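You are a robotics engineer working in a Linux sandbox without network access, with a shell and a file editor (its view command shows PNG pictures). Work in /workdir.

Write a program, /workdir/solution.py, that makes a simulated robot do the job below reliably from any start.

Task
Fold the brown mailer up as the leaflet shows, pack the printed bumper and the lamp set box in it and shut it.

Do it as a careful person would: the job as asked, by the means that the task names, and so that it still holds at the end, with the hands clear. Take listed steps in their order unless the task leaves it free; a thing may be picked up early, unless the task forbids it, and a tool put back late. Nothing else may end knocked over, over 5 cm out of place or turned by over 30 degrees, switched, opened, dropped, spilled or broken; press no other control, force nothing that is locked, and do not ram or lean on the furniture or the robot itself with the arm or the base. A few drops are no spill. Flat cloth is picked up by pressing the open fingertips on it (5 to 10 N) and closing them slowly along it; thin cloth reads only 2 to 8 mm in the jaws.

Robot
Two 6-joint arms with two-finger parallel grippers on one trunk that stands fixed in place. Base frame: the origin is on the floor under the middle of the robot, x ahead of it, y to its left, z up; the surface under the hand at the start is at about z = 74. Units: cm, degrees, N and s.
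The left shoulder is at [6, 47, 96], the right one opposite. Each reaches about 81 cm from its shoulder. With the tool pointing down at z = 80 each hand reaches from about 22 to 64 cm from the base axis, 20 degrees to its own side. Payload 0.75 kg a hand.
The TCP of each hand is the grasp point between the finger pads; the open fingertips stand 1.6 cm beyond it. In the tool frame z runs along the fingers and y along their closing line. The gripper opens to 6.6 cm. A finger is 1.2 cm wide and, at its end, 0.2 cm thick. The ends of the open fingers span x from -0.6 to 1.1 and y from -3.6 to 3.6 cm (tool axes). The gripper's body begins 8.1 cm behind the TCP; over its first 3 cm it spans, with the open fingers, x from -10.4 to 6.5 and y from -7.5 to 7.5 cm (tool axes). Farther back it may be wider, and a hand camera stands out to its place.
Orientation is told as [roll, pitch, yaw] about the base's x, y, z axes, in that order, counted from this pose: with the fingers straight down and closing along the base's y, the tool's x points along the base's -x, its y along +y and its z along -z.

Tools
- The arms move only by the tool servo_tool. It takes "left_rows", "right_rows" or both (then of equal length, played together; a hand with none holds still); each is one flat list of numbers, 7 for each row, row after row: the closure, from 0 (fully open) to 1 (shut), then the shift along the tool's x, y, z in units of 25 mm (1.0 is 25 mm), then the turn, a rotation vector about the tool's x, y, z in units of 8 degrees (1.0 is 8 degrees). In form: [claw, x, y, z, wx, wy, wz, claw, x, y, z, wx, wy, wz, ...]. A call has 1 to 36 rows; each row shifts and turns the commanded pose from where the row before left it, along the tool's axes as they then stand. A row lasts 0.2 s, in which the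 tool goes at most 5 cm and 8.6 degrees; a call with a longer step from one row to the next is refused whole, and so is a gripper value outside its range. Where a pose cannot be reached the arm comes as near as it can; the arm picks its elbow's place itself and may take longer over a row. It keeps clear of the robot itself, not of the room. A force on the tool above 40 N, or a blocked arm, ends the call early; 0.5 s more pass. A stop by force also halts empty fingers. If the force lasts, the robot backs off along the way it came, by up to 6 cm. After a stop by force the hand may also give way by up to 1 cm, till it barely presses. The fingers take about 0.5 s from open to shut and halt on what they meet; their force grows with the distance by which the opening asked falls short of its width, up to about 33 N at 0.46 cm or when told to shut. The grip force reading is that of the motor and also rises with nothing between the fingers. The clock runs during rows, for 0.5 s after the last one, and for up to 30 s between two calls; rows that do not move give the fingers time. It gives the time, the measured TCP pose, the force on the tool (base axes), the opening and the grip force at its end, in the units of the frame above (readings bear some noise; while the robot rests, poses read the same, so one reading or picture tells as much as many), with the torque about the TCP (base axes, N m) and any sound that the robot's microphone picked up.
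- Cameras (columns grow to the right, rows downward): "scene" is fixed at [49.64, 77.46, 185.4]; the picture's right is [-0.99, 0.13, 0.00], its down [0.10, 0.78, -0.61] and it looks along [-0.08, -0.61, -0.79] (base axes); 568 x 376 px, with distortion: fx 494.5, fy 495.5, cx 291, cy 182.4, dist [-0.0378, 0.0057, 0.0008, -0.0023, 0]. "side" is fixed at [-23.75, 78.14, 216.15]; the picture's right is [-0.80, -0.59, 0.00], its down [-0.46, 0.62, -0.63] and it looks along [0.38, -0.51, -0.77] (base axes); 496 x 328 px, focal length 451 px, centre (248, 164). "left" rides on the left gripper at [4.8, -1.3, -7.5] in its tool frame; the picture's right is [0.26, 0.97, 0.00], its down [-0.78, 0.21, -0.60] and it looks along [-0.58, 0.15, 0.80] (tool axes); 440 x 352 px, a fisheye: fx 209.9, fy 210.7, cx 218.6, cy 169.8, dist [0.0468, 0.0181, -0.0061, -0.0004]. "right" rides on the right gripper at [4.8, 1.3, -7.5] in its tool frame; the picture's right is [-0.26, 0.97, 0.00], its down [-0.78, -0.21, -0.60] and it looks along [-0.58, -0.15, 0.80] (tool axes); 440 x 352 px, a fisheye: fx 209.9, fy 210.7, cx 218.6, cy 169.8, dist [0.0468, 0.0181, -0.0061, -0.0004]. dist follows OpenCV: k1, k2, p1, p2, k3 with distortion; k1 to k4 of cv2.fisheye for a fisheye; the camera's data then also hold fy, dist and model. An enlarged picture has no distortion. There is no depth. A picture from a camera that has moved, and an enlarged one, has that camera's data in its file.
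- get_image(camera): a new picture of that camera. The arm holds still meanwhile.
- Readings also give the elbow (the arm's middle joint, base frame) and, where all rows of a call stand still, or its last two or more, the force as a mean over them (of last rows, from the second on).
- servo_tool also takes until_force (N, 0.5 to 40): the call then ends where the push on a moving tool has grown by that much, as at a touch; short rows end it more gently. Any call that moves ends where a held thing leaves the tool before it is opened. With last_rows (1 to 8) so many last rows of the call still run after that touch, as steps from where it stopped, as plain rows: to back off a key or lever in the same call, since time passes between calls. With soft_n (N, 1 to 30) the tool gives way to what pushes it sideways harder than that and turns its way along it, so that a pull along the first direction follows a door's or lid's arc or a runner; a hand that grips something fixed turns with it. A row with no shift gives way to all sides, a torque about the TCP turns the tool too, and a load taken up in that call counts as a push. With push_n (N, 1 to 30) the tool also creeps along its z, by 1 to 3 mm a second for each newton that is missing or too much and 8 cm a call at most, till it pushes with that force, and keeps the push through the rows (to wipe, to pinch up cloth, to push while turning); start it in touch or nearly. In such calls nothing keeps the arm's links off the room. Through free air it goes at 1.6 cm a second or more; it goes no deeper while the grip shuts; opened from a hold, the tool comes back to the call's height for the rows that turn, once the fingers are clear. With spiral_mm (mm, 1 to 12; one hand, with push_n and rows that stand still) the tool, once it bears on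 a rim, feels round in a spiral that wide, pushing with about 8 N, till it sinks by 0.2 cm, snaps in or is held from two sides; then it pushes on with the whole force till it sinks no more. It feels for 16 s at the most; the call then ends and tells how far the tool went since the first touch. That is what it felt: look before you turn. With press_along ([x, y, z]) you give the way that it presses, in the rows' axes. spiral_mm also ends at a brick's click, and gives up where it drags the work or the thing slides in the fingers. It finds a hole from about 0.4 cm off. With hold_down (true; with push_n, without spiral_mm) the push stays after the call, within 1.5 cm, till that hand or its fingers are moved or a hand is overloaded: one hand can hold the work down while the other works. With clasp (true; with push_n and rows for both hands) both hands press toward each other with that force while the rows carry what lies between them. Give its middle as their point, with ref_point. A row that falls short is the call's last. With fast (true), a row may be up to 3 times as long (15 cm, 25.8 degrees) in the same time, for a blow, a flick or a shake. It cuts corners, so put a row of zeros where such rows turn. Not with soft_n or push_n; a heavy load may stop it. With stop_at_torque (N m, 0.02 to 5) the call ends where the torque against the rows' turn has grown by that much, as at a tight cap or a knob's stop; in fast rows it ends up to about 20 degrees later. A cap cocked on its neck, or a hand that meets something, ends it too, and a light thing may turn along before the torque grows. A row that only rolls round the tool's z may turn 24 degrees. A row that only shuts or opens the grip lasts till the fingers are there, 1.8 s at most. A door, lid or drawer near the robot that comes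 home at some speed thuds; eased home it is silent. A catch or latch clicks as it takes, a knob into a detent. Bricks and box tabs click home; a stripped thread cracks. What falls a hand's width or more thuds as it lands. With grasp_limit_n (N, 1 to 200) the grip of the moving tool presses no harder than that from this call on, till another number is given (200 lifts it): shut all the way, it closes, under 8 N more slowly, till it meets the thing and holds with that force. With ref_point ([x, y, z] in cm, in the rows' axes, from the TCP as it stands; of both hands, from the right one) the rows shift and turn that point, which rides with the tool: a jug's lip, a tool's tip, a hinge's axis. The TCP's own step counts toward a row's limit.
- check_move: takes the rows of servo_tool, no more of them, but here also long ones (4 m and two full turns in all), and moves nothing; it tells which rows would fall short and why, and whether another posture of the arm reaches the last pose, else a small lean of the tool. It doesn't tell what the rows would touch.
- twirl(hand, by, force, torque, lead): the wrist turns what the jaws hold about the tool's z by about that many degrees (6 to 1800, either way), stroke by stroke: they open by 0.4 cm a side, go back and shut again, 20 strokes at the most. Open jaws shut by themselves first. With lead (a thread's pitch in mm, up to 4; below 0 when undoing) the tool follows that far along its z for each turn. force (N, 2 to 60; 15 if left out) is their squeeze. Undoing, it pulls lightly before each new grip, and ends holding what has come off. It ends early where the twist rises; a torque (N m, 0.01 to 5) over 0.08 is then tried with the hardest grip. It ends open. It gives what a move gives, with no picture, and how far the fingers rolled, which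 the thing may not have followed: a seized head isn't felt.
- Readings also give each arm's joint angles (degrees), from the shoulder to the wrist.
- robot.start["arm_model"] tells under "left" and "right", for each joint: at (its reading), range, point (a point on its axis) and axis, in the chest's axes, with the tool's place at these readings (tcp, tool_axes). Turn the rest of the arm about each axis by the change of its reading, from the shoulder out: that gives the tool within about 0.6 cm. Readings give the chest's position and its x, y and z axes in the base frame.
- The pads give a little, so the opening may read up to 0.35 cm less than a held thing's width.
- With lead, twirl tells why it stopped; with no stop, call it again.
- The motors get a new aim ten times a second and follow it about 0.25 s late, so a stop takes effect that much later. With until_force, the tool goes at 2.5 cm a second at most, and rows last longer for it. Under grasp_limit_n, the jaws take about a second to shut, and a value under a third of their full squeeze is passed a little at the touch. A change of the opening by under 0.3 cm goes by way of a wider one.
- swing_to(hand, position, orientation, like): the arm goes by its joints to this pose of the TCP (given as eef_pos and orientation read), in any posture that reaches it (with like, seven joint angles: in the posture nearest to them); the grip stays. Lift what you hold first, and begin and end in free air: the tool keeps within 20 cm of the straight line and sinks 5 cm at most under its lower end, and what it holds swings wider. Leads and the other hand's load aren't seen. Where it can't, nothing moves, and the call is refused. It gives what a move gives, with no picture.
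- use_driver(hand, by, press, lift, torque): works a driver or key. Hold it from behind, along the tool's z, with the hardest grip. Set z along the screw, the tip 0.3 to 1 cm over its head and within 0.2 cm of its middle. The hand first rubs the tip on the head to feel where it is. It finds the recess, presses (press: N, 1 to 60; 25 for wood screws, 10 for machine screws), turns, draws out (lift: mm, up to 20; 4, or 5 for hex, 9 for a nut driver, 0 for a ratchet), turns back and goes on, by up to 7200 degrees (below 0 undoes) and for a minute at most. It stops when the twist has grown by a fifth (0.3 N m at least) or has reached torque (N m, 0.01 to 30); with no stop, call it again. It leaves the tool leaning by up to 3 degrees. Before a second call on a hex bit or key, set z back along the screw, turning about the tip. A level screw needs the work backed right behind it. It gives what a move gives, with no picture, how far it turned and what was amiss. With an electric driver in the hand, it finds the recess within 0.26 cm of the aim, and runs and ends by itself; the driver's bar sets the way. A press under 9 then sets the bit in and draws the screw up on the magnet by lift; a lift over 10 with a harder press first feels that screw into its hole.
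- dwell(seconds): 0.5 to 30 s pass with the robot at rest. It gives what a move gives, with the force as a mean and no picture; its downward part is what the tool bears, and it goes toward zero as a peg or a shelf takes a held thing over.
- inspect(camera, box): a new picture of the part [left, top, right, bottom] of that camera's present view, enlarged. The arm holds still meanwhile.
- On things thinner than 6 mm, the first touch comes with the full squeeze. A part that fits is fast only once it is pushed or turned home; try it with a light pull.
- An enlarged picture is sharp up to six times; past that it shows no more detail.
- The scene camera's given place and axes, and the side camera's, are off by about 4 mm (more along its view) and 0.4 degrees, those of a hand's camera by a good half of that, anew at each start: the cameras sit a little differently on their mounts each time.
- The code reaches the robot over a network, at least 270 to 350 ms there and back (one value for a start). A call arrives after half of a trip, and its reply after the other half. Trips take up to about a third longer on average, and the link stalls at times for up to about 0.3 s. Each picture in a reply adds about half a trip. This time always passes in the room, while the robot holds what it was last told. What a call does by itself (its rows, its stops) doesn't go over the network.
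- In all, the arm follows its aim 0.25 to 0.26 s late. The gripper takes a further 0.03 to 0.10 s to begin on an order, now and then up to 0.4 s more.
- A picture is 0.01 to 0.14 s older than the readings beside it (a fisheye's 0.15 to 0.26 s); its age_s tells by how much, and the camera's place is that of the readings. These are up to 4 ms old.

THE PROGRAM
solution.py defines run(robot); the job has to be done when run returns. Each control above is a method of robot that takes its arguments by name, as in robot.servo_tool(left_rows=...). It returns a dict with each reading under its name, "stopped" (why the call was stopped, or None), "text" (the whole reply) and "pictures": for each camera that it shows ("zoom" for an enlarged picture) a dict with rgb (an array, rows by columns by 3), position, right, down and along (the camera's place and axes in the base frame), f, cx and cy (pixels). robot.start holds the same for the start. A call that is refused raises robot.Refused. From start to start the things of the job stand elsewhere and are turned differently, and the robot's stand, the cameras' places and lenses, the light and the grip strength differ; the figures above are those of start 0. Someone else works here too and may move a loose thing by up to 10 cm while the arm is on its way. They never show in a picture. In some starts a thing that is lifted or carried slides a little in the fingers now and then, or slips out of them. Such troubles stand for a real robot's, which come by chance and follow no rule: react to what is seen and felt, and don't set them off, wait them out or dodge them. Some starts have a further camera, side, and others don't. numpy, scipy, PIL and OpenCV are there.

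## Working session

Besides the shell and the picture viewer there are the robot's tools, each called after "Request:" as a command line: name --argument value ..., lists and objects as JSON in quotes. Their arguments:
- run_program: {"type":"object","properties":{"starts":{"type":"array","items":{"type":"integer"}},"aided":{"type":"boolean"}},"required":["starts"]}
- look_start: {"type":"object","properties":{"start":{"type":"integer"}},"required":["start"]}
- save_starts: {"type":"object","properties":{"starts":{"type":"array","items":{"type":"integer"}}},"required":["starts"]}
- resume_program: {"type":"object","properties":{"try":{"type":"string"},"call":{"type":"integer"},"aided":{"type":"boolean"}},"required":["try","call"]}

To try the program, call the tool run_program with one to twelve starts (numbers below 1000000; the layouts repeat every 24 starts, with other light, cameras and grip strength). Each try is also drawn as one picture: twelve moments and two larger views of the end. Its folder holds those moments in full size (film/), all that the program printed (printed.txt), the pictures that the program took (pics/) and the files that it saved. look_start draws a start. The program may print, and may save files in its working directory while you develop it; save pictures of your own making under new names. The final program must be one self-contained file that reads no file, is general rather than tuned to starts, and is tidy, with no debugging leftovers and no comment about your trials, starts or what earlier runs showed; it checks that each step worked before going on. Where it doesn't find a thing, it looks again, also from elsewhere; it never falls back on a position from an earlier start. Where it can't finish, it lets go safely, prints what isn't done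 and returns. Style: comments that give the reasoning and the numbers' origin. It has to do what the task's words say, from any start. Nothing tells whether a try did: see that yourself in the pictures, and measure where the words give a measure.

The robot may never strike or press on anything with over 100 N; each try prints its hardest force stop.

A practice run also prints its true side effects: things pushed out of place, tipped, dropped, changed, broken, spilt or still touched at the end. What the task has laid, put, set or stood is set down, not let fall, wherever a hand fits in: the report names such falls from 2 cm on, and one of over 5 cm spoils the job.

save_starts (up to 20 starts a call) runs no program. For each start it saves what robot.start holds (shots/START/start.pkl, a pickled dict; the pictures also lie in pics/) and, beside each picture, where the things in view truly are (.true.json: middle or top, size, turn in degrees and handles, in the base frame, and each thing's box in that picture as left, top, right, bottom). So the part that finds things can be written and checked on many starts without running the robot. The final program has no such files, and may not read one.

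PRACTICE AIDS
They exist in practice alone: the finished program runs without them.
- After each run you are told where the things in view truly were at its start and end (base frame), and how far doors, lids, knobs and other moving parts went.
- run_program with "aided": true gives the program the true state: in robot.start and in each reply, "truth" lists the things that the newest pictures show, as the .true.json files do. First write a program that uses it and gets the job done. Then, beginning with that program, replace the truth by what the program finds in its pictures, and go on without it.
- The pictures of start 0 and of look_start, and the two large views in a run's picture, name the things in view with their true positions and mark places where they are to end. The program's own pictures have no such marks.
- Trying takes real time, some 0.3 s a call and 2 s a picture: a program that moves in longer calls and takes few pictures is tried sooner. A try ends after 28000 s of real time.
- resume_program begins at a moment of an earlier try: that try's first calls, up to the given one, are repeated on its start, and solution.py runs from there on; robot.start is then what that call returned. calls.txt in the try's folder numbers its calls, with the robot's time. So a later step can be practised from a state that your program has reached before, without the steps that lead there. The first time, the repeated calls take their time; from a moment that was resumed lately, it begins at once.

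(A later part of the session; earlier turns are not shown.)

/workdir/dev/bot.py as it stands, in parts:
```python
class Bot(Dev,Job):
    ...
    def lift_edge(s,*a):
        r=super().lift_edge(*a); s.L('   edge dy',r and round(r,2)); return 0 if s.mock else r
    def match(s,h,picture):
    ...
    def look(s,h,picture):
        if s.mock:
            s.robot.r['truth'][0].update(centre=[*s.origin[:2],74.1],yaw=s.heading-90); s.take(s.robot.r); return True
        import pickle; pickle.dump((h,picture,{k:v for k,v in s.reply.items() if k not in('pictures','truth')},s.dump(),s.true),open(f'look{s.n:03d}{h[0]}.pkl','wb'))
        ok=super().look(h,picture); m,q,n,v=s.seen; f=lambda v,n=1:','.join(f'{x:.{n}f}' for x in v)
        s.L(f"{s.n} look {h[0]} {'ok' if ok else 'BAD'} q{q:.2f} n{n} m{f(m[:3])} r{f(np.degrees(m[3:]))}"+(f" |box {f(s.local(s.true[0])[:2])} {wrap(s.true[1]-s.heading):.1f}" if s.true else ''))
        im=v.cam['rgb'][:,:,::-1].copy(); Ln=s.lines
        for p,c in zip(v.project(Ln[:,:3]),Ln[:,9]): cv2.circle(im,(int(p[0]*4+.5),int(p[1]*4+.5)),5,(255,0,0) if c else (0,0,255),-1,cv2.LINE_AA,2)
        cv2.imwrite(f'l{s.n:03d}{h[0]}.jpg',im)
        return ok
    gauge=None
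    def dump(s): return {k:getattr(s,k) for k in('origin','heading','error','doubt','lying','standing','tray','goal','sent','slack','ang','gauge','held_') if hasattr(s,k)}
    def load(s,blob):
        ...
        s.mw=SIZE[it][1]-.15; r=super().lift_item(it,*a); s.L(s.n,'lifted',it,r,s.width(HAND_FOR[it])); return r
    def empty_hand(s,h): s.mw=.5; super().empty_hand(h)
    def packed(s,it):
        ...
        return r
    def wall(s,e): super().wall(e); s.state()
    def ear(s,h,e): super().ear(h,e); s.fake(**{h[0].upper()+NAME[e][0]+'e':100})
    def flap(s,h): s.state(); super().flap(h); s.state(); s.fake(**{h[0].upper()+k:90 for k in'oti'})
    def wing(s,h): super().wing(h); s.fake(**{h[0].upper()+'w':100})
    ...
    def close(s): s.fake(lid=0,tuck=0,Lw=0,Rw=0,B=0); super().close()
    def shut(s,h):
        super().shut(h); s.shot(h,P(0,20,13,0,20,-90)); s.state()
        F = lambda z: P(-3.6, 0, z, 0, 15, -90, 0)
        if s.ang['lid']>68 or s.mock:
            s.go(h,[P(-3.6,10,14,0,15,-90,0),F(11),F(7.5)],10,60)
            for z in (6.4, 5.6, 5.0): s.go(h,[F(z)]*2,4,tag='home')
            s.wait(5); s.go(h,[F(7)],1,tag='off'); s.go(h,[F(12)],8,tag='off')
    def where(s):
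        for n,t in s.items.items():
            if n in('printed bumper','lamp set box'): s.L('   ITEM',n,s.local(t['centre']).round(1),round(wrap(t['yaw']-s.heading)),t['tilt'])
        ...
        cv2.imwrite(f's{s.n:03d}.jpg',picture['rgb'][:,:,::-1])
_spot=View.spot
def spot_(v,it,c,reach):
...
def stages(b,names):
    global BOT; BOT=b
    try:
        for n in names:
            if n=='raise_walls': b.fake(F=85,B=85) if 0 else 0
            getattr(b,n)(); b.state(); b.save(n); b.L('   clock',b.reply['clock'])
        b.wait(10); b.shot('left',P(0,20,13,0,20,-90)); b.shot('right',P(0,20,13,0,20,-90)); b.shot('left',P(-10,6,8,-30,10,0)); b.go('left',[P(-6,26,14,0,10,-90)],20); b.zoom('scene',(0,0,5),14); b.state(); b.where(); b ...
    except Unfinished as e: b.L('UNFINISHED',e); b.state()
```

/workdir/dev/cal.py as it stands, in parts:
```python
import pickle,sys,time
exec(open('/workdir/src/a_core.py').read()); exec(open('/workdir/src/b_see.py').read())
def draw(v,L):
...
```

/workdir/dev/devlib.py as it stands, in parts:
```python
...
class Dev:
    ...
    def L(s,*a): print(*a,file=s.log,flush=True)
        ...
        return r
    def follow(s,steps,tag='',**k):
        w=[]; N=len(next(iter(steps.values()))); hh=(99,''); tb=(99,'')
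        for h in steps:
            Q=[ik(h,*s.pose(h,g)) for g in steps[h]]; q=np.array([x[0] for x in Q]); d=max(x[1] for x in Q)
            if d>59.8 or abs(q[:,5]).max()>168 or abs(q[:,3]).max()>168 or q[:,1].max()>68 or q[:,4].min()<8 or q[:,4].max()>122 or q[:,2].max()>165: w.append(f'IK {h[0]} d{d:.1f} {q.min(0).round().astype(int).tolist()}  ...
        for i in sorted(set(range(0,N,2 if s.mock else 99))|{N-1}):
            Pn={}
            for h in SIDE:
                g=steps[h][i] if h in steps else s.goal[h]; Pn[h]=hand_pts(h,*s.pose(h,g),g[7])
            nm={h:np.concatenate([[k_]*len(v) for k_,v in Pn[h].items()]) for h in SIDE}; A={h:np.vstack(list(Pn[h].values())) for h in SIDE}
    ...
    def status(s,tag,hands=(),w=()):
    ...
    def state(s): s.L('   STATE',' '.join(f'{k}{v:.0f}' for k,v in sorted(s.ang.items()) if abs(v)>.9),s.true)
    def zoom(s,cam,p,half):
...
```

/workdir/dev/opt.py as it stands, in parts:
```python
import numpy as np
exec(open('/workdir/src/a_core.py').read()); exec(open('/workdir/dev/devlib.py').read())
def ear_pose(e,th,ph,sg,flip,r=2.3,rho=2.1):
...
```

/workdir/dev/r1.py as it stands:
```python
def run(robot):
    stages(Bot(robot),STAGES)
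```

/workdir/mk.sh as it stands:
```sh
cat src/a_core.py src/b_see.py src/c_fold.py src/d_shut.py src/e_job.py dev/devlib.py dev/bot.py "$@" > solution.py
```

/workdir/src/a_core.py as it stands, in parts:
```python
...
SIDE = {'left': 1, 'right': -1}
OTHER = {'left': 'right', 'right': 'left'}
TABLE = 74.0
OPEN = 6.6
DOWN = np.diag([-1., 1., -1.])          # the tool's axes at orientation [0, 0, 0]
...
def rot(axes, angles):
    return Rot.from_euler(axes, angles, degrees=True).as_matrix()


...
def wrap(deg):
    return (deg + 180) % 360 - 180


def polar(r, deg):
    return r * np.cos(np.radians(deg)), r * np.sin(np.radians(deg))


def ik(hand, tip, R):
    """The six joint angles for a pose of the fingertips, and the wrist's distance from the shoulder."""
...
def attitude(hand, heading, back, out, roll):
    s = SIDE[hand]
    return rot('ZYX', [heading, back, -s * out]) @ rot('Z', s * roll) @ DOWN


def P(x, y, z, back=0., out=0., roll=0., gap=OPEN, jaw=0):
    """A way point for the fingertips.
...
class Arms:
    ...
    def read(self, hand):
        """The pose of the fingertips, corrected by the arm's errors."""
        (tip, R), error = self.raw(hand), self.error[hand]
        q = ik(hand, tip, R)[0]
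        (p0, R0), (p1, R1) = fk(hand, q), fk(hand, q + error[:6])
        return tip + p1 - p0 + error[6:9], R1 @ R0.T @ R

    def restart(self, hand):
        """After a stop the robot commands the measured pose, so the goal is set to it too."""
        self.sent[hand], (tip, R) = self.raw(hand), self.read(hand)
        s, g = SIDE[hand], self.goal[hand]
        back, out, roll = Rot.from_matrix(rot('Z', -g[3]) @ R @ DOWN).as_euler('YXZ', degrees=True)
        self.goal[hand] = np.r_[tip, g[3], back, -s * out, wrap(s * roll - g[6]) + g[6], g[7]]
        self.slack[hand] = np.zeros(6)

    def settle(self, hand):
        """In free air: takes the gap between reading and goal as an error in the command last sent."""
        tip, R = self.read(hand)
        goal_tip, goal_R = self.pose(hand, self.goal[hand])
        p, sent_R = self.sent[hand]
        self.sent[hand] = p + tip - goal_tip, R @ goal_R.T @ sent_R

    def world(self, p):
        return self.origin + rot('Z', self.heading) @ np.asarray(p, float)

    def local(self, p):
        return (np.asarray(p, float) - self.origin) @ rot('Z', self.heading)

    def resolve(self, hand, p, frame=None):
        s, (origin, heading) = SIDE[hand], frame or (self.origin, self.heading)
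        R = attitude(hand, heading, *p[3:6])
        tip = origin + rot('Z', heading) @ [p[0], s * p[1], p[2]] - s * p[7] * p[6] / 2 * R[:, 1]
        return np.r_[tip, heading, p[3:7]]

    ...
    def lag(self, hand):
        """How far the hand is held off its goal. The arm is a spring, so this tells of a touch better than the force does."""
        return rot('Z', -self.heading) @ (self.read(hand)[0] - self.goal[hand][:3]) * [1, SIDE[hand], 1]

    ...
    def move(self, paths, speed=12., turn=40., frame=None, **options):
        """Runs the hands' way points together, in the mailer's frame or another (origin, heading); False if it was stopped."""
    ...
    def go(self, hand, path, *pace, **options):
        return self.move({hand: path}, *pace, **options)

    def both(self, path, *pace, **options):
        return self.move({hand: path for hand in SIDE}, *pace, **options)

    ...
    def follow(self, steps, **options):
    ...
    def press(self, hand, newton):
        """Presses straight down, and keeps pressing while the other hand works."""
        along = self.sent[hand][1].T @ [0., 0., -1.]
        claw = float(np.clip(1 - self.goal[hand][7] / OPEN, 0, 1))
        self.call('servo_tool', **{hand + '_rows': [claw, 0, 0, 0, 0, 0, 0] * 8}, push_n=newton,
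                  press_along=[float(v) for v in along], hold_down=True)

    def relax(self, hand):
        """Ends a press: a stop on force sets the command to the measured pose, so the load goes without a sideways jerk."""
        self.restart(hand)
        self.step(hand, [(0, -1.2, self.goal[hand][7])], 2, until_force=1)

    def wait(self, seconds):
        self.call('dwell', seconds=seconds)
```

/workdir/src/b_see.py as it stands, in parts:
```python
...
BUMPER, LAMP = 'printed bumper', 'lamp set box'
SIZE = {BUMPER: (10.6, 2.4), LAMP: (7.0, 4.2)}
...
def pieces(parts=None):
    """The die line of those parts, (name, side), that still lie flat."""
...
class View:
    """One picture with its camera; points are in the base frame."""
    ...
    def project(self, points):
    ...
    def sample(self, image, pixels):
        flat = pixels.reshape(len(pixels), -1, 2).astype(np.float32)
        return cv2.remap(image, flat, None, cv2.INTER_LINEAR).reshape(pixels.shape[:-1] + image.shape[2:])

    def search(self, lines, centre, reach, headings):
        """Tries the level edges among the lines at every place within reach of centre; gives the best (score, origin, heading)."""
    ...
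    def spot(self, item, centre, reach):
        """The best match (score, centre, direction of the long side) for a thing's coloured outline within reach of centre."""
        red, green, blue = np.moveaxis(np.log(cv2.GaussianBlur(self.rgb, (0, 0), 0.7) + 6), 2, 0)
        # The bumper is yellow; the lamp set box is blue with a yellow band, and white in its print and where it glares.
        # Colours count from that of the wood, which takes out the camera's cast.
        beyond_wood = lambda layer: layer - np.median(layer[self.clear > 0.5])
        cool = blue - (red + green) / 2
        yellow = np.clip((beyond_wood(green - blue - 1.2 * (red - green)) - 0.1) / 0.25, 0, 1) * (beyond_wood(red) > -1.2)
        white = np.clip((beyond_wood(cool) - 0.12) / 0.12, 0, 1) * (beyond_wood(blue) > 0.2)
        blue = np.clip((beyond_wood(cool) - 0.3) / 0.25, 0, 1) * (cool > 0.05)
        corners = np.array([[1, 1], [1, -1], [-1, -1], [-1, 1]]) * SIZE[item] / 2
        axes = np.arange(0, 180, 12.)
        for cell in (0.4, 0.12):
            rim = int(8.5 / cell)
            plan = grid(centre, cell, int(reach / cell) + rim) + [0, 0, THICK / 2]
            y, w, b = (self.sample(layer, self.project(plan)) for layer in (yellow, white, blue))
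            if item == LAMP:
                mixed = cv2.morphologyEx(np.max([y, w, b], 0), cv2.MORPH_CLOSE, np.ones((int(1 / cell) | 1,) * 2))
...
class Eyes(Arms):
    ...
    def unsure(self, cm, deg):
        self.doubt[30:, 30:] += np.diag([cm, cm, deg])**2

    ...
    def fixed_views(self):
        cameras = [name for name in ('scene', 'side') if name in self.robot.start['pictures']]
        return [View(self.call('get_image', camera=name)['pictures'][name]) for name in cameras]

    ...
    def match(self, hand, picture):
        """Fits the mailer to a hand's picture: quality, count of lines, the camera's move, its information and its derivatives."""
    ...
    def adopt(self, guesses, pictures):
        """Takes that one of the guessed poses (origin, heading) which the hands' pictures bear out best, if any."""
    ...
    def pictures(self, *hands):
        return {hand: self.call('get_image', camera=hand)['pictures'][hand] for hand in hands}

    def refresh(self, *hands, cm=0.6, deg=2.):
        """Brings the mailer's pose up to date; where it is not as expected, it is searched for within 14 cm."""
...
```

```bash
cd /workdir && python3 - <<'E'
s=open('/workdir/src/b_see.py').read()
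def rep(a,b):
    global s
    assert s.count(a)==1,(s.count(a),a)
    s=s.replace(a,b)
rep("""        white = np.clip((beyond_wood(cool) - 0.12) / 0.12, 0, 1) * (beyond_wood(blue) > 0.2)
""","""        # White counts only in a near search, since the leaflets farther off are white too.
        white = np.clip((beyond_wood(cool) - 0.12) / 0.12, 0, 1) * (beyond_wood(blue) > 0.2) * (reach < 20)
""")
open('/workdir/src/b_see.py','w').write(s)
E
cat > src/c_fold.py <<'E'


# ---------------------------------------------------------------------------------------------------- folding the tray

class Unfinished(Exception):
    pass


FRONT, BACK = -1, 1
NAME = {FRONT: 'front', BACK: 'back'}
ROOM = np.array([0, 0, TABLE]), 0.      # the frame for way points in base coordinates
PINCHED = 0.08                          # shut fingers read about 0.01 when empty and 0.15 or more on one layer of card
# How an end wall is swung by its ear: the fingers' spin on the ear, the wall's angles and the ear's angle at each. The ear
# turns from inward to outward on the way, which keeps the wrist within its range and the hand off the card. The back wall
# goes farther than the front one because the lid's weight draws it back.
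SWING = {FRONT: (48, [0, 50, 90, 110, 140], [85, 85, 0, -25, -40]),
         BACK: (35, [0, 30, 60, 90, 110, 140, 162], [80, 72, 38, -5, -45, -58, -72])}
# Postures like those of the folds to come; a look at the flat mailer from each shows the arms' errors there.
SURVEY = [P(0, 14, 12, 0, 10, 0), P(0, 11, 10, -20, 0, 0), P(0, 11, 10, 20, 0, 0), P(-5, 8, 5, 0, 25, 90),
          P(0, 14, 8, 0, 20, -90), P(3, 9, 5, -5, 65, -90), P(5, 11, 4, 7, 55, -99), P(-1, 11, 7, 0, 8, -180)]
BESIDE = P(0, 20, 13, 0, 20, -90)       # from here the hand camera sees its side of the half folded mailer


def on_ear(end, wall, ear, spin, gap=0., jaw=0, away=0., dy=0.):
    """The way point that pinches the middle of an end wall's ear, with wall and ear at these angles from flat."""
    c, s = polar(1, wall)
    up, inward, Y = np.array([end * c, 0, s]), np.array([-end * s, 0, c]), np.array([0, 1., 0])
    c, s = polar(1, ear)
    along, normal = c * Y + s * inward, c * inward - s * Y
    c, s = polar(1, spin)
    z = -(c * along + s * up)
    tip = np.array([5.15 * end, 8.5 + dy, 0.15]) + 2.3 * up + 2.1 * along - away * z
    back, out, roll = Rot.from_matrix(np.c_[np.cross(-normal, z), -normal, z] @ DOWN).as_euler('YXZ', degrees=True)
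    return P(*tip, back, -out, wrap(roll + 60 * end) - 60 * end, gap, jaw)


class Folder(Eyes):
    def hover(self):
        """Both hands over the near half of the mailer (the cameras look ahead), as far as both reach."""
        middle = np.clip(self.world([4, 0, 0]) - [5, 0, 0], [28, -8, TABLE], [41, 8, TABLE])
        self.both([P(0, 14, 16, 0, 10, 0)], 20, 80, frame=(middle, 0.))

    def find_blank(self):
        """Searches all cameras' pictures for the flat mailer; the hands stand elsewhere each time, as they hide part of it."""
        for x, y in ((32, 18), (28, 28), (38, 14)):
            self.both([P(x, y, 28)], 20, 80, frame=ROOM)
            views = self.fixed_views() + [self.view(hand) for hand in SIDE]
            guesses = [view.search(pieces(), [40, 0], 26, np.arange(-180, 180, 3.)) for view in views]
            _, self.origin, self.heading = max(guesses, key=lambda guess: guess[0])
            self.hover()
            # Only the lid tells the mailer's two ends apart, so each guess is also tried half a turn round.
            if self.adopt([(origin, heading + turn) for _, origin, heading in guesses for turn in (0, 180)], self.pictures(*SIDE)):
                return
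        raise Unfinished('the mailer was not found')

    def find_again(self):
        self.hover()
        if self.refresh(*SIDE, cm=1, deg=2):
            return
        if self.standing:
            raise Unfinished('the mailer was lost from sight')
        self.find_blank()

    def on_card(self, point, margin):
        """Whether a point is on the flat mailer, taken as three rectangles (lengthwise, side walls, ears) grown by margin."""
        x, y = abs(self.local(point)[:2]) - margin
        return abs(self.local(point)[0] - 5) - margin < 15.9 and y < 8.2 or x < 5.2 and y < 20.9 or x < 10.7 and y < 12.7

    def drag(self, x):
        """Slides the mailer, under two shut fingertips 20 cm apart, till it lies square with its base at this x."""
        F = lambda z: P(0, 10, z, 0, 8, 0, 0)
        usable = lambda p: self.on_card(p, -1.4) and not (self.standing and self.local(p)[0] < 0)

        def fingers():
            left, right = (self.read(hand)[0] * [1, 1, 0] for hand in SIDE)
            return (left + right) / 2 + [0, 0, TABLE], np.degrees(np.arctan2(right[0] - left[0], left[1] - right[1]))
        for attempt in range(10):
            self.heading = wrap(self.heading)
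            # The mailer turns about the middle of its outline, where it sweeps least, and by no more than the wrists allow.
            pivot = self.world([4, 0, 0])
            shift, turn = [x + 4, 1, TABLE] - pivot, float(np.clip(-self.heading, -50, 50))
            if np.linalg.norm(shift) < 1.2 + 0.1 * attempt and abs(turn) < 3 + 0.3 * attempt:
                return
            if np.linalg.norm(shift) > 4 and abs(turn) > 40:
                turn = 0.
            carried = lambda p: pivot + shift + rot('Z', turn) @ (p - pivot)
            span = rot('Z', -turn / 2) @ [0, 10, 0]
            spots = [pivot + [i, j, 0] for i in range(-10, 11) for j in range(-10, 11)]
            spot = min((p for p in spots if usable(p + span) and usable(p - span)),
                       key=lambda p: sum(((q - [38, 0, TABLE])**2).sum() for q in (p, carried(p))))
            # Each hand is sent half a centimetre below where the card stops it, which presses with about 6 N.
            lead, depth = [F(9), F(1.5), F(1), F(0.4)], {hand: 0. for hand in SIDE}
            for _ in range(6):
                self.move({hand: lead + [F(depth[hand])] for hand in SIDE}, 20, frame=(spot, -turn / 2))
                lead, lack = [], {hand: max(0, 0.5 - self.lag(hand)[2]) for hand in SIDE}
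                if max(lack.values()) < 0.12:
                    break
                depth = {hand: depth[hand] - lack[hand] for hand in SIDE}
            # The soft arms fall short against the friction; a second move makes up for that.
            (start, start_angle), aim, aim_angle = fingers(), carried(spot), turn / 2
            for _ in range(2):
                moved = self.move({hand: [F(depth[hand])] for hand in SIDE}, 6, 18, frame=(aim, aim_angle))
                at, angle = fingers()
                if not moved:
                    break
                aim = aim + np.clip(carried(start) - at, -1.5, 1.5)
                aim_angle += np.clip(start_angle + turn - angle, -8, 8)
            self.origin = at + rot('Z', angle - start_angle) @ (self.origin - start)
            self.heading += angle - start_angle
            self.both([F(0.6), F(10)], 10, frame=(at, angle))
            if not self.refresh(*SIDE, cm=1, deg=2):
                self.find_again()
        raise Unfinished('the mailer could not be slid into place')

    def survey(self):
        for pose in SURVEY:
            self.both([pose], 20, 80)
            self.refresh(*SIDE, cm=0, deg=0)
        self.both([P(0, 16, 12, 0, 10, 0)], 20, 80)

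    def hold(self, hand, x, y, out):
        """Holds flat card down with the shut fingertips; with its own friction, much over 17 N would stop the arm."""
        F = lambda z: P(x, y, z, 0, out, 0, 0)
        self.go(hand, [F(7), F(1.5), F(1), F(0.6), F(0.3)], 20)
        self.press(hand, 17)

    def unhold(self, hand, up):
        self.step(hand, [(0, up, 0)])
        self.settle(hand)

    def lift_edge(self, hand, x, edge, length, roll, push):
        """Gets one finger of the open hand under a flap that lies flat, with its cut edge at Y = edge and its crease length within.

        The pad is pushed against the edge, by a command that lies push cm beyond it, and lifts it by friction along its arc.
        That breaks the crease; the flap then stays high enough for the finger to go under. Gives by how much the edge was felt
        farther out than thought.
        """
        floor = 0.
        F = lambda y, z, dx=0: P(x + dx, y, floor + z, 0, 8, roll, OPEN, 1 if roll == 0 else -1)
        # The edge is only 0.3 high, so the table is felt for first, and then the edge.
        lead = [F(edge + 1, 5), F(edge + 1.1, 1.2), F(edge + 1.15, 0.6), F(edge + 1.2, 0.2)]
        for aim in np.arange(-0.3, -1.6, -0.35):
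            self.go(hand, lead + [F(edge + 1.25, aim)], 20)
            lead = []
            if self.lag(hand)[2] > 0.25:
                break
        floor = aim + self.lag(hand)[2]
        # The arm's give carries the finger forward along the edge, which the offset of -0.35 in X takes back.
        lead, last, behind = [F(edge + 1.2, 0)], np.inf, 0.
        for aim in np.arange(edge - 0.7, edge - 2.8, -0.4):
            if not self.go(hand, lead + [F(aim, 0.3 * max(0, behind - 0.2), -0.35)], 3):
                return 0.
            lead, behind = [], self.lag(hand)[1]
            felt = aim + behind
            if last - felt < 0.17 and behind > 0.6 or behind > 1.4:
                break
            last = felt
        else:
            return 0.
        A = lambda f, r=length, d=push, dx=-0.35: F(felt - length + polar(r, f)[0] - d, 0.3 + polar(r, f)[1], dx)
        self.go(hand, [A(f) for f in np.linspace(0, 48, 7)], 5)
        self.go(hand, [A(48, length, 0, 0), A(40, length + 1, 0, 0), A(20, length + 1.2, 0, 0), F(felt + 1, 0.4), F(felt + 0.3, 0.3)], 10)
        self.go(hand, [F(felt - 0.7, 0.35), A(15, length - 0.3, 0.7, 0), A(30, length - 1, 0.7, 0), A(42, length - 1.5, 0.5, 0)], 5)
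        return felt + 0.1 - edge

    def take_ear(self, hand, end, place):
        """Lifts an end wall's ear and pinches it; gives lift_edge's offset. The wall's own crease is too stiff to lift by its edge."""
        holder, x = OTHER[hand], 7.5 * end
        F = lambda y, z, gap: P(x, y, z, 0, 8, 0, gap, 1)
        for attempt in range(5):
            if np.linalg.norm(self.origin - [place, 1, TABLE]) > 3.5 or abs(self.heading) > 9:
                self.drag(place)
            self.move({hand: [P(x, 14, 10, 0, 8, 0)], holder: [P(4 * end, 8, 10, 0, 18, 0, 0)]}, 20)
            expected = self.origin
            self.hold(holder, 4 * end, 5, 18)
            self.refresh(hand)
            if np.linalg.norm(self.origin - expected) < 2:
                dy = self.lift_edge(hand, x, 13.15, 4.65, 0, 1.2 + 0.15 * (attempt % 3))
                shut, ajar = on_ear(end, 0, 82, 15, dy=dy), on_ear(end, 0, 82, 15, 3, 1, dy=dy + 0.4)
                self.go(hand, [F(9.7 + dy, 2.2, 4.5), ajar, shut, shut], 6)
                if self.width(hand) > PINCHED:
                    self.lying -= {(NAME[end] + ' ear', 1)}
                    return dy
                self.go(hand, [ajar, ajar, F(11, 7, 4)], 10)
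            self.unhold(holder, 7)
        raise Unfinished(f'the {NAME[end]} wall could not be taken by its ear')

    def wall(self, end, place):
        """Folds the front or back wall up, with its left ear for a handle."""
        hand, holder = 'left', 'right'
        spin, walls, ears = SWING[end]
        dy = self.take_ear(hand, end, place)
        # The holder moves out to the side flap, beyond the sweep of the wall and the lid's wing.
        self.unhold(holder, 7)
        self.hold(holder, 0, 17.5, 20)
        self.refresh(hand)
        # The crease is broken with the fingers square on the ear; then they take the spin that the rest of the swing needs.
        A = lambda f, *grip: on_ear(end, f, np.interp(f, [0, 30], [82, np.interp(30, walls, ears)]), *grip, dy=dy)
        self.go(hand, [A(f, 15) for f in (10, 20, 30, 40, 50, 62, 62, 62)], 6)
        self.go(hand, [A(f, 15) for f in (50, 40, 30)] + [A(30, 15, 1.2, 1)] * 2, 6)
        self.go(hand, [A(30, (15 + spin) / 2, 1.2, 1), A(30, spin, 1.2, 1), A(30, spin), A(30, spin)], 6)
        # Near the end of the swing the arm is sent lower, to make up for its give. Held there, the crease sets in 6 s.
        G = lambda f, **grip: (on_ear(end, f, np.interp(f, walls, ears), spin, dy=dy, **grip)
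                               - P(0, 0, np.interp(f, [135, 162], [0, 1.5]), gap=0))
        self.go(hand, [G(f) for f in np.linspace(35, 90, 12)], 6)
        self.go(hand, [G(f) for f in np.linspace(95, 140, 10)], 6)
        for f in np.linspace(140, walls[-1], 4)[1:]:
            self.go(hand, [G(f)], 6)
        self.wait(6)
        if self.width(hand) < PINCHED:
            raise Unfinished(f'the {NAME[end]} wall slipped from the fingers')
        self.go(hand, [G(f) for f in np.linspace(walls[-1], 88, 14)[1:]], 6)
        self.go(hand, [G(88, gap=2.5), G(88, gap=2.5), G(88, gap=2.5, away=7)], 10)
        self.settle(hand)
        self.unhold(holder, 9)
        self.lying -= {(part, s) for part in (NAME[end] + ' ear', 'front' if end == FRONT else 'lid') for s in (1, -1)}
        self.standing.append(([4.6 * end, -13.5, -1], [6.8 * end, 13.5, 6.2]))
        if end == BACK:
            self.standing.append(([5, -13, 5], [10, 13, 21]))
        self.go(hand, [P(0, 18, 12, 0, 10, 0, 0)], 20)
        self.refresh(*SIDE, cm=1, deg=3)

    def over(self, hand, roll, gap=0.):
        """Goes to the hand's own side of the tray and rolls there, clear of the lid."""
        self.go(hand, [P(-4, 20, 14, 0, 10, self.goal[hand][6], gap), P(-4, 20, 14, 0, 10, roll, gap)], 20, 80)

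    def inspect_side(self, hand):
        self.go(hand, [BESIDE], 20, 80)
        self.settle(hand)
        self.refresh(hand, cm=0.4, deg=1.5)

    def grab(self, hand, y, out, place, tilt):
        """Pinches the front wall from above, carries the mailer square to x = place, and presses it on the table.

        The hand leans out of the other one's way; tilt is the wall's lean inward.
        """
        F = lambda z, gap, x=-5.2, back=0: P(x, y, z, back, out, 90, gap)
        for _ in range(3):
            self.over(hand, 90, 4)
            self.go(hand, [F(9, 4.5, -5.5)], 20, 80)
            # The fingers shut slowly: a jolt would let the back wall sag.
            self.go(hand, [F(3.2, 4.5, -5.5), *[F(3.2, gap) for gap in np.linspace(4, 0, 11)], F(3.2, 0)], 10)
            if PINCHED < self.width(hand) < 0.7:
                break
            self.step(hand, [(0, 0, 4), (0, 0, 4), (0, 8, 4)])
            self.over(hand, -90, OPEN)
            self.inspect_side(hand)
        else:
            raise Unfinished('the front wall could not be gripped')
        self.origin, self.heading = np.array([place, 0, TABLE]), 0.
        self.go(hand, [F(3.3, 0, -5.2, tilt)], 6, 15)
        self.press(hand, 15)
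        self.origin = self.origin + (self.read(hand)[0] - self.goal[hand][:3]) * [1, 1, 0]
        self.unsure(0.4, 1)

    def ungrab(self, hand):
        self.relax(hand)
        self.step(hand, [(0, 0, 1), (0, 0, 2), (-0.3, 0, 4), (-0.3, 7, 4)], 15)
        self.over(hand, 90, 4)
        self.settle(hand)

    def sweep(self, hand, end, plane, hinge, low, back, radius, give):
        """Folds an ear or wing right round against its upright panel, which stands at X = end * plane; whether it got there.

        The hand comes from the side. One finger pushes the flap round its hinge (at Y = hinge), following the panel as that
        gives way inward, and the other backs the panel. At last both clamp the two layers, which the opening shows.
        """
        def B(f, behind, r=None):
            y, n = polar(r or np.interp(f, [118, 150], [radius, 2.6]), f)
            n += np.interp(f, [0, 30, 70, 110], [0, give, give, 0])
            z = low + np.interp(f, [65, 110], [0, 0.3])
            return P(end * (plane - n), hinge + y, z, back, 65, -90, np.clip(n + behind, 0, OPEN), -end)
        near, z = B(-50, 2.8, 4.5), low + 0.3
        self.go(hand, [np.r_[near[0], 17, low + 2.4, near[3:]]], 20, 80)
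        self.settle(hand)
        self.go(hand, [near], 10)
        self.go(hand, [B(f, 2.8) for f in range(-30, 91, 20)], 5)
        # The backing finger stays wide till its tip is well past the corner, in whose groove it would catch.
        self.go(hand, [B(105, 2.5), B(118, 2)], 5)
        self.go(hand, [B(135, 0.15), B(150, 0.15)], 5)
        self.go(hand, [P(end * (plane - 0.3), hinge - 2.3, z, back, 65, -90, 0)] * 3, 4)
        if not 0.3 < self.width(hand) < 1:
            self.go(hand, [P(end * (plane + 0.5), y, z, back, 65, -90, 2.5) for y in (hinge - 2.3, hinge + 7)], 6)
            return False
        self.wait(3)
        # The panel stays backed while the flap springs out to where it rests, at about 100 degrees.
        self.go(hand, [B(150, 0.15), B(130, 0.15), B(110, 0.15), B(95, 1.2),
                       P(end * (plane - 3.1), hinge + 2.5, z + 1, back, 65, -90, 5, -end),
                       P(end * (plane - 3.1), 16, z + 3.4, back, 65, -90, 3, -end)], 8)
        return True

    def ear(self, hand, end):
        if abs(self.goal[hand][6] + 90) > 20:
            self.over(hand, -90)
        for attempt in range(4):
            self.inspect_side(hand)
            # Lower than 3.5 the hand camera would touch the side flap.
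            if self.sweep(hand, end, 5.28, 8.5, 3.5, -5 * end, 3.2, 0.4 + 0.25 * (attempt % 3)):
                self.standing.append(([0.4 * end, 7.2 * SIDE[hand], -1], [5 * end, 9 * SIDE[hand], 5.8]))
                return
        raise Unfinished(f'the {hand} {NAME[end]} ear is not folded in')

    def nudge(self, hand):
        """Pushes the back wall past upright by the lid's wing and lets go slowly. Sagging, it would lift its ears into the roll."""
        F = lambda x, y=10.3: P(x, y, 12, 0, 65, -90, OPEN, 1)
        self.go(hand, [F(8.5, 17), F(8.5)], 15, 80)
        self.go(hand, [F(4.4), F(4.4)], 3)
        self.go(hand, [F(6.8)], 1.2)
        self.go(hand, [F(8), F(8, 17)], 12)

    def side_wall(self, hand):
        """Raises a side wall and rolls its inner half down over the ears. Its creases lie at Y = 8.82, 14.63 and 15.31."""
        F = lambda y, z, gap=OPEN, jaw=-1, out=8: P(-2.8, y, z, 0, out, -180, gap, jaw)
        self.over(hand, -90, OPEN)
        # Lifted by its edge, the flap folds at the outermost crease; the inner wall then stands up and is pinched.
        for attempt in range(4):
            self.inspect_side(hand)
            self.go(hand, [P(-2.8, 20, 14, 0, 8, -180)], 20, 80)
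            dy = self.lift_edge(hand, -2.8, 20.85, 5.85, -180, 1.2 + 0.15 * (attempt % 3))
            self.go(hand, [F(dy + 16.6, 3.2, 4.5), F(dy + 16.1, 3.3, 3), F(dy + 15.6, 3.4, 0, 0), F(dy + 15.6, 3.4, 0, 0)], 5)
            if self.width(hand) > PINCHED:
                break
            self.go(hand, [F(dy + 16.3, 3.4, 3), F(dy + 16.3, 3.4, 3), F(dy + 18, 12, 4)], 10)
        else:
            raise Unfinished(f'the {hand} side wall could not be lifted')

        def A(outer):
            """Holds the inner wall near upright while the outer one stands at this angle."""
            lean = 82 + outer / 8
            y, z = np.add(polar(5.81, outer), polar(np.interp(outer, [40, 90], [3.4, 3.05]), lean))
            return F(dy + 9.27 - outer / 200 + y, z + 0.15, 0, 0, 90 - lean)
        self.go(hand, [A(f) for f in range(10, 91, 10)], 6)
        self.lying -= {('flap', SIDE[hand])}
        # The middle crease is still unbroken and would not take part in the roll. The fingers slide down to the narrow top
        # panel, pinch there and tilt it against the outer wall.
        O = lambda y, z, gap, out=12: P(-0.9, y, z, -9, out, -180, gap, -1)
        self.go(hand, [F(8.8, 9.7, 3.4, -1, -3), O(12, 8.5, 3.4, 5), O(12.8, 5.6, 3.4), O(12, 5.4, 3.4)], 8)
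        self.go(hand, [O(10.1, 5.8, 3.0)] * 2, 6)
        self.go(hand, [O(10.1, 5.8, 1.5), O(10.1, 5.8, 0), O(10.1, 5.8, 0)])
        if self.width(hand) < PINCHED:
            raise Unfinished(f'the {hand} side wall slipped from the fingers')
        for outer, lean in ((68, 88), (56, 98), (45, 108)):
            y, z = polar(5.55, outer)
            self.go(hand, [O(9 + y, z + 0.15, 0, 90 - lean)] * 2, 5)
        self.wait(2)
        self.go(hand, [O(13.8, 4.2, 3, -10)] * 2)
        self.go(hand, [O(14.8, 6, 4, 0), O(14.8, 12.5, 4, 0), F(19, 12.5, 3.4, 1, 10)], 12)
        self.settle(hand)
        self.roll(hand)

    def roll(self, hand):
        """Rolls the inner wall over and down till its tab is heard to click into the slot; without that it would spring open."""
        inner = lambda y, z, gap, out=14: P(-1.4, y, z, -7, out, -180, gap, 1)
        outer = lambda z, gap, out, y=8.9: P(-1.4, y, z, -7, out, -180, gap, -1)
        astride = lambda z, gap, y=8.5, out=0: P(-1.4, y, z, -7, out, -180, gap)
        on_top = lambda z: P(0, 8.5, z, -15, 0, -180, 0)
        self.clicks = 0
        # The inner finger pushes the wall upright and goes on over its ridge (Y = 8.5, 6 high).
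        self.go(hand, [inner(19, 6, 3.4), inner(14, 6.2, 3.4), inner(10.5, 6.8, 3.4), inner(8.6, 7.0, 3.2)], 10)
        for _ in range(3):
            # It wipes down close to the ridge, which folds the top panel first; the outer finger backs the outer wall.
            wipe = [inner(*p) for p in ((7.6, 6.8, 2.8), (7.2, 6.0, 2.4), (7.15, 5.2, 2.2), (7.1, 4.4, 2.0, 10))]
            wipe += [outer(*p) for p in ((3.2, 2.3, 5), (2.4, 2.7, 2), (1.8, 2.9, 0))]
            if all(self.go(hand, [p, p], 4) and self.lag(hand)[2] < 1.2 for p in wipe):
                # The fingers close gently on the foot and draw it down, which takes the tab to the slot.
                for gap in (2.5, 2.0, 1.6, 1.2, 0.8):
                    self.go(hand, [outer(1.8, gap, 2)] * 3, 4)
                self.go(hand, [outer(1.3, 0.75, -2), outer(0.7, 0.75, -6), outer(0.7, 0.75, -6)], 3)
                self.go(hand, [astride(1.2, 3, out=-4)] * 2)
            self.go(hand, [astride(7.5, 3), astride(7.5, 0)], 10)
            self.settle(hand)
            # A press on the ridge seats the tab.
            self.go(hand, [on_top(7.3)])
            self.go(hand, [on_top(5.6)] * 2, 3)
            self.go(hand, [on_top(8), astride(9, 3, 16, 12)], 10)
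            if self.clicks:
                return
            self.go(hand, [outer(7, 6, 18, 15.5), outer(3.8, 6, 18, 14.5), outer(4.4, 5, 18, 11), outer(5.2, 3.4, 18, 9.3)], 6)
        raise Unfinished(f'the {hand} side wall has not clicked home')
E
cat > src/d_shut.py <<'E'


# ------------------------------------------------------------------------------------------------ packing and shutting

HINGE, LID = np.array([5.4, 5.93]), 9.97        # (X, z) of the lid's crease on the folded tray, and the lid's length
HAND_FOR = {BUMPER: 'left', LAMP: 'right'}
# The bumper is gripped off its middle, so that the fingers that lay it stand beside the lamp set box and not on it.
OFFSET = {BUMPER: 2.8, LAMP: 0.}
# Clear table on each side of the lid, beyond the side flaps and short of the leaflet.
PARKING = {item: np.array([53, 23 * SIDE[hand], TABLE]) for item, hand in HAND_FOR.items()}
# The outermost points of the gripper's body (hand camera, rail, far end), from the fingertips in the tool's axes.
BODY = np.array([[x, s * y, z] for x, y, z in ((6.6, 2.5, -8.7), (2.2, 7.5, -9), (-2.2, 7.5, -9), (-11, 2.5, -10.5)) for s in (1, -1)])


def on_lid(lid, tuck, along_lid, along_tuck):
    """(X, z) of a point on the lid or tuck flap; the angles count forward, the lid's from upright."""
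    return HINGE + np.add(polar(along_lid, 90 + lid), polar(along_tuck, 90 + lid + tuck))


class Packer(Folder):
    def inspect_tray(self, *hands):
        for pose in (BESIDE, P(-1, 15, 10, 0, 10, -90), P(-2, 24, 16, 0, 20, -90)):
            self.move({hand: [pose] for hand in hands}, 20, 80)
            for hand in hands:
                self.settle(hand)
            if self.refresh(*hands, cm=0.5, deg=1):
                return
        raise Unfinished('the folded tray is not to be seen as it should stand')

    def wing(self, hand):
        self.over(hand, -90, OPEN)
        for attempt in range(3):
            self.inspect_tray(hand)
            if self.sweep(hand, BACK, 5.6, 7.7, 10.2, 2, 3.9, 0.5 + 0.5 * attempt):
                return
        raise Unfinished(f'the {hand} wing is not folded in')

    def tuck(self, hand):
        """Pinches the tuck flap from above and folds it forward, while bending the lid back out of the way of the packing."""
        def T(lid, tuck, gap=0., up=1.7):
            x, z = on_lid(lid, tuck, LID - 0.1, up)
            return P(x, 4.5, z, -lid - tuck, 12, 90, gap)
        for _ in range(3):
            self.inspect_tray(hand)
            self.over(hand, 90, OPEN)
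            self.go(hand, [P(0, 17, 22, 0, 15, 90), T(-2, 0, OPEN, 7)], 20, 80)
            self.settle(hand)
            self.go(hand, [T(-2, 0, OPEN), T(-2, 0, 2), T(-2, 0), T(-2, 0)], 10)
            if self.width(hand) > PINCHED:
                break
            self.go(hand, [T(-2, 0, OPEN), T(-2, 0, OPEN, 7), P(0, 17, 22, 0, 15, 90)])
            self.over(hand, -90, OPEN)
        else:
            raise Unfinished('the tuck flap could not be gripped')
        # The flap goes only to 108 degrees: it is to spring against the inside of the front wall and so keep the lid shut.
        for lid, tuck in ((-5, 20), (-15, 40), (-32, 60), (-50, 80), (-65, 96), (-76, 108)):
            self.go(hand, [T(lid + 6, tuck - 8), T(lid, tuck)], 6)
        self.wait(4)
        if self.width(hand) < PINCHED:
            raise Unfinished('the tuck flap slipped from the fingers')
        self.go(hand, [T(-64, 94), T(-52, 78), T(-40, 62), T(-40, 62, 3), T(-40, 62, 3)], 6)
        self.go(hand, [T(-40, 62, 3, 7.5), P(0, 15, 22, 0, 10, 90, 3)], 15)

    def find_item(self, item):
        """(centre, direction) of a thing on the table, seen by a fixed camera or from places above its own side of the table."""
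        hand = HAND_FOR[item]
        for place in (None, (42, 40), (32, 34), (50, 30), (36, 20)):
            if place:
                self.go(hand, [P(*place, 22, 0, 0, -90)], 20, 80, frame=ROOM)
            for views in (lambda: [self.view(hand)], self.fixed_views):
                # A score is the coloured share of the outline less that of a ring round it; 1 is a perfect match.
                score, centre, axis = max((view.spot(item, [42, 0], 55) for view in views()), key=lambda match: match[0])
                if score > 0.62:
                    return centre, axis
        raise Unfinished(f'the {item} was not found')

    def grip_for(self, item, centre, axis):
        """The most comfortable grip across the thing: its frame, and (offset along the thing, lean back, lean out)."""
        hand, usual = HAND_FOR[item], (OFFSET[item], 0, 0)

        def cost(option):
            frame, (offset, *lean) = option
            amiss = 0
            for z in (11, 0.5):
                tip, R = self.pose(hand, self.resolve(hand, P(0, offset, z, *lean, -90), frame))
                joints, reach = ik(hand, tip, R)
                turned = ik(hand, tip, attitude(hand, 0, 0, 0, -90))[0][5] + SIDE[hand] * frame[1]
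                wrist_roll = abs(turned + wrap(joints[5] - turned))
                # The body keeps a centimetre off the robot's own stand (x < 17.5, z < 84), and off the tray and its open lid.
                body = tip + BODY @ R.T
                x, y, height = self.local(body).T
                in_stand = np.minimum(18.5 - body[:, 0], 85.2 - body[:, 2]).max()
                in_tray = np.min([x + 7, 19 - x, 10 - abs(y), np.where(x < 4, 7.5, 20) - height], 0).max() * self.tray
                amiss = max(amiss, reach - 59, wrist_roll - 163, in_stand, in_tray / 3)
            return wrist_roll + 200 * (option[1] != usual) + 200 * any(lean) + 1000 * amiss
        frames = [(np.r_[centre[:2], TABLE], wrap(axis - 90) + turn) for turn in (-180, 0, 180)]
        grips = [(share * OFFSET[item], *lean) for share in (1, 0, -1) for lean in ((0, 0), (20, 0), (-20, 0), (0, 20), (0, -20))]
        return min(((frame, grip) for frame in frames for grip in grips), key=cost)

    def lift_item(self, item, centre, axis):
        """Takes the thing up; gives the grip and the height at which the fingers met the table, or None."""
        hand, width = HAND_FOR[item], SIZE[item][1]
        # The hand hovers and looks till the thing is where it was last seen, since it may have been moved meanwhile.
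        for _ in range(5):
            frame, grip = self.grip_for(item, centre, axis)
            F = lambda z, gap=OPEN: P(0, grip[0], z, *grip[1:], -90, gap)
            self.go(hand, [F(11)], 20, 80, frame=frame)
            self.settle(hand)
            before = centre, axis
            score, centre, axis = self.view(hand).spot(item, centre, 14)
            if score < 0.5:
                return None
            if np.linalg.norm(centre - before[0]) < 0.6 and abs(wrap(2 * (axis - before[1]))) < 12:
                break
        frame, gap = (np.r_[centre[:2], TABLE], frame[1] + wrap(2 * (axis - before[1])) / 2), min(OPEN, width + 3)
        # The fingers feel for the table, so that the thing can later be set down to the millimetre. Friction alone reads under 20 N.
        lead = [F(3, gap), F(1, gap)]
        for aim in np.arange(0.1, -1.6, -0.3):
            moved = self.go(hand, lead + [F(aim, gap)], 10, frame=frame)
            lead = []
            if not moved or self.lag(hand)[2] > 0.3 or self.reply[hand + '_contact_force'][2] > 20:
                break
        floor = self.read(hand)[0][2] - TABLE
        if floor < 1.2:
            self.go(hand, [F(floor + 0.45, gap), F(floor + 0.45, width + 0.5), *[F(floor + 0.45, 0)] * 2], 10, frame=frame)
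            self.carrying = abs(self.width(hand) - width + 0.15) < 0.4
        if self.carrying and self.go(hand, [F(4.5, 0)], 10, frame=frame):
            return grip, floor
        self.carrying = False
        self.go(hand, [F(max(floor, 0) + 0.5, gap)] * 2 + [F(11, gap)], 10, frame=frame)
        return None

    def carry(self, hand, path, *pace, **options):
        """Whether the thing is still in the fingers at the end of the path."""
        self.carrying = self.go(hand, path, *pace, **options) and self.width(hand) > 1.2
        return self.carrying

    def bring(self, hand, y, above):
        """Carries the thing low over the table, and over the wall (6 high) only at the last, while the other hand watches the tray."""
        if not self.carry(hand, [P(-2, y, 4.5, 0, 0, -90, 0)], 15, 60):
            return False
        self.refresh(OTHER[hand], cm=0.3, deg=1)
        if not self.carry(hand, [P(-2, y - 4, 8, 0, 0, -90, 0), above], 15, 60):
            return False
        self.settle(hand)
        return True

    def lay_lamp(self, hand, floor):
        """Sets the lamp set box down mid-tray, where the fingers have room to open, and pushes it back to leave room for the bumper."""
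        F = lambda x, z, back, gap, jaw=0: P(x, 2.5, floor + z, back, 0, -90, gap, jaw)
        if self.bring(hand, 20, F(-0.5, 8, -5, 0)) and self.carry(hand, [F(0.2, 3, -2, 0), F(0.2, 0.9, 0, 0), F(0.2, 0.9, 0, 0)], 6):
            self.carrying = False
            self.go(hand, [F(0.2, 0.9, 0, 4.8)] * 2)
            self.go(hand, [F(-1.2, 1.1, -9, 4.7, -1), F(-0.1, 1.1, -18, 4.6, -1), F(-0.1, 1.1, -18, 4.6, -1)], 3)
            self.go(hand, [F(-0.8, 2.6, -14, 4.6, -1), F(-3, 9, -10, 4.6, -1)], 12)

    def lay_bumper(self, hand, floor):
        """Sets the bumper down in the front half, off the front wall where the tuck flap comes down."""
        F = lambda x, z, back, gap: P(x, 3, floor + z, back, 0, -90, gap)
        down = [F(-1.5, 4, 2, 0), F(-1.95, 2.4, 6, 0), F(-1.95, 1, 7, 0), F(-1.95, 1, 7, 0)]
        if self.bring(hand, 25, F(-1.5, 8, 0, 0)) and self.carry(hand, down, 6):
            self.carrying = False
            self.go(hand, [F(-1.9, 1, 7, 3.0)] * 2)
            self.go(hand, [F(-1.6, 3.5, 5, 3.0), F(-1.5, 9, 0, 3.0)], 12)

    def park(self, item, grip, floor):
        hand, frame = HAND_FOR[item], (PARKING[item], 0.)
        F = lambda z, gap: P(0, grip[0], floor + z, *grip[1:], -90, gap)
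        if self.carry(hand, [F(4.5, 0)], 15, 60, frame=frame) and self.carry(hand, [F(0.5, 0)] * 2, 6, frame=frame):
            self.carrying = False
            self.go(hand, [F(0.5, SIZE[item][1] + 1.5)] * 2, frame=frame)

    def withdraw(self, hand):
        """Lifts the fingers straight up, clear of the tray. Anything that is still in them is set down first."""
        self.carrying = False
        if self.goal[hand][7] < 0.5 and self.width(hand) > 1.2:
            self.step(hand, [(0, min(0, TABLE + 0.3 - self.goal[hand][2]), 0)], 3, until_force=15)
            self.step(hand, [(0, 0, min(OPEN, self.width(hand) + 0.8))] * 3)
        self.step(hand, [(0, max(0, TABLE + 11 - self.goal[hand][2]), self.goal[hand][7])], 12)

    def clear_away(self, item):
        """Parks the thing if it lies where the mailer's side flaps (to Y = 21) or its lid (to Y = 12.5) will be worked."""
        for _ in range(5):
            centre, axis = self.find_item(item)
            outline = [centre + rot('Z', axis) @ [i * SIZE[item][0], j * SIZE[item][1], 0] for i in (-0.5, 0, 0.5) for j in (-0.5, 0.5)]
            if all(abs(y - 0.5) > (24 if x < 48 else 15) for x, y, _ in outline):
                return
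            grip = self.lift_item(item, centre, axis)
            if grip:
                self.park(item, *grip)
            self.withdraw(HAND_FOR[item])
        raise Unfinished(f'the {item} lies in the way')

    def packed(self, item):
        hand = HAND_FOR[item]
        for pose in (P(-3, 11, 14, 0, 5, -90), P(-3, 16, 14, 0, 15, -90), P(-2, 6, 14, -5, 0, -90)):
            self.go(hand, [pose], 20, 80)
            score, centre, _ = self.view(hand).spot(item, self.origin, 9)
            x, y, _ = self.local(centre)
            if score > 0.45 and abs(x) < 4.5 and abs(y) < 7:
                return True
        return False

    def square_tray(self):
        """Looks where the tray stands, and brings it back to where both hands reach it if it has been moved."""
        self.inspect_tray(*SIDE)
        if np.linalg.norm(self.origin - [37.5, -1, TABLE]) > 4 or abs(self.heading) > 9:
            self.grab('left', 2, 8, 37, 3)
            self.ungrab('left')
            self.inspect_tray(*SIDE)

    def pack(self, item):
        hand = HAND_FOR[item]
        for _ in range(7):
            self.square_tray()
            grip = self.lift_item(item, *self.find_item(item))
            # Only the usual grip fits into the tray; with any other, the thing is parked and taken anew.
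            if grip and grip[0] != (OFFSET[item], 0, 0):
                self.park(item, *grip)
            elif grip:
                (self.lay_lamp if item == LAMP else self.lay_bumper)(hand, grip[1])
            self.withdraw(hand)
            if grip and self.packed(item):
                return
        raise Unfinished(f'the {item} is not packed')

    def hold_rim(self, hand):
        """Presses the open fingertips on a side wall's ridge, leaning out of the lid's way."""
        F = lambda z: P(0, 8.45, z, 0, 45, 90, OPEN)
        self.over(hand, 90, OPEN)
        self.go(hand, [F(9)], 20, 80)
        self.settle(hand)
        self.go(hand, [F(6.9), F(6.4)], 5)
        self.press(hand, 15)

    def shut(self, hand, leaning_back):
        """Shuts the lid with one hand: the rear finger lies on the lid, and the front one curls the tuck flap in behind the wall."""
        def behind(lid, tuck, y=2.):
            x, z = on_lid(lid, tuck, LID, 3.4) + polar(0.15, lid + tuck)
            return P(x, y, z, 45, np.interp(lid, [-45, 20], [68, 55]), -90, 5.8, -1)

        def cap(lid, tuck, up=0.):
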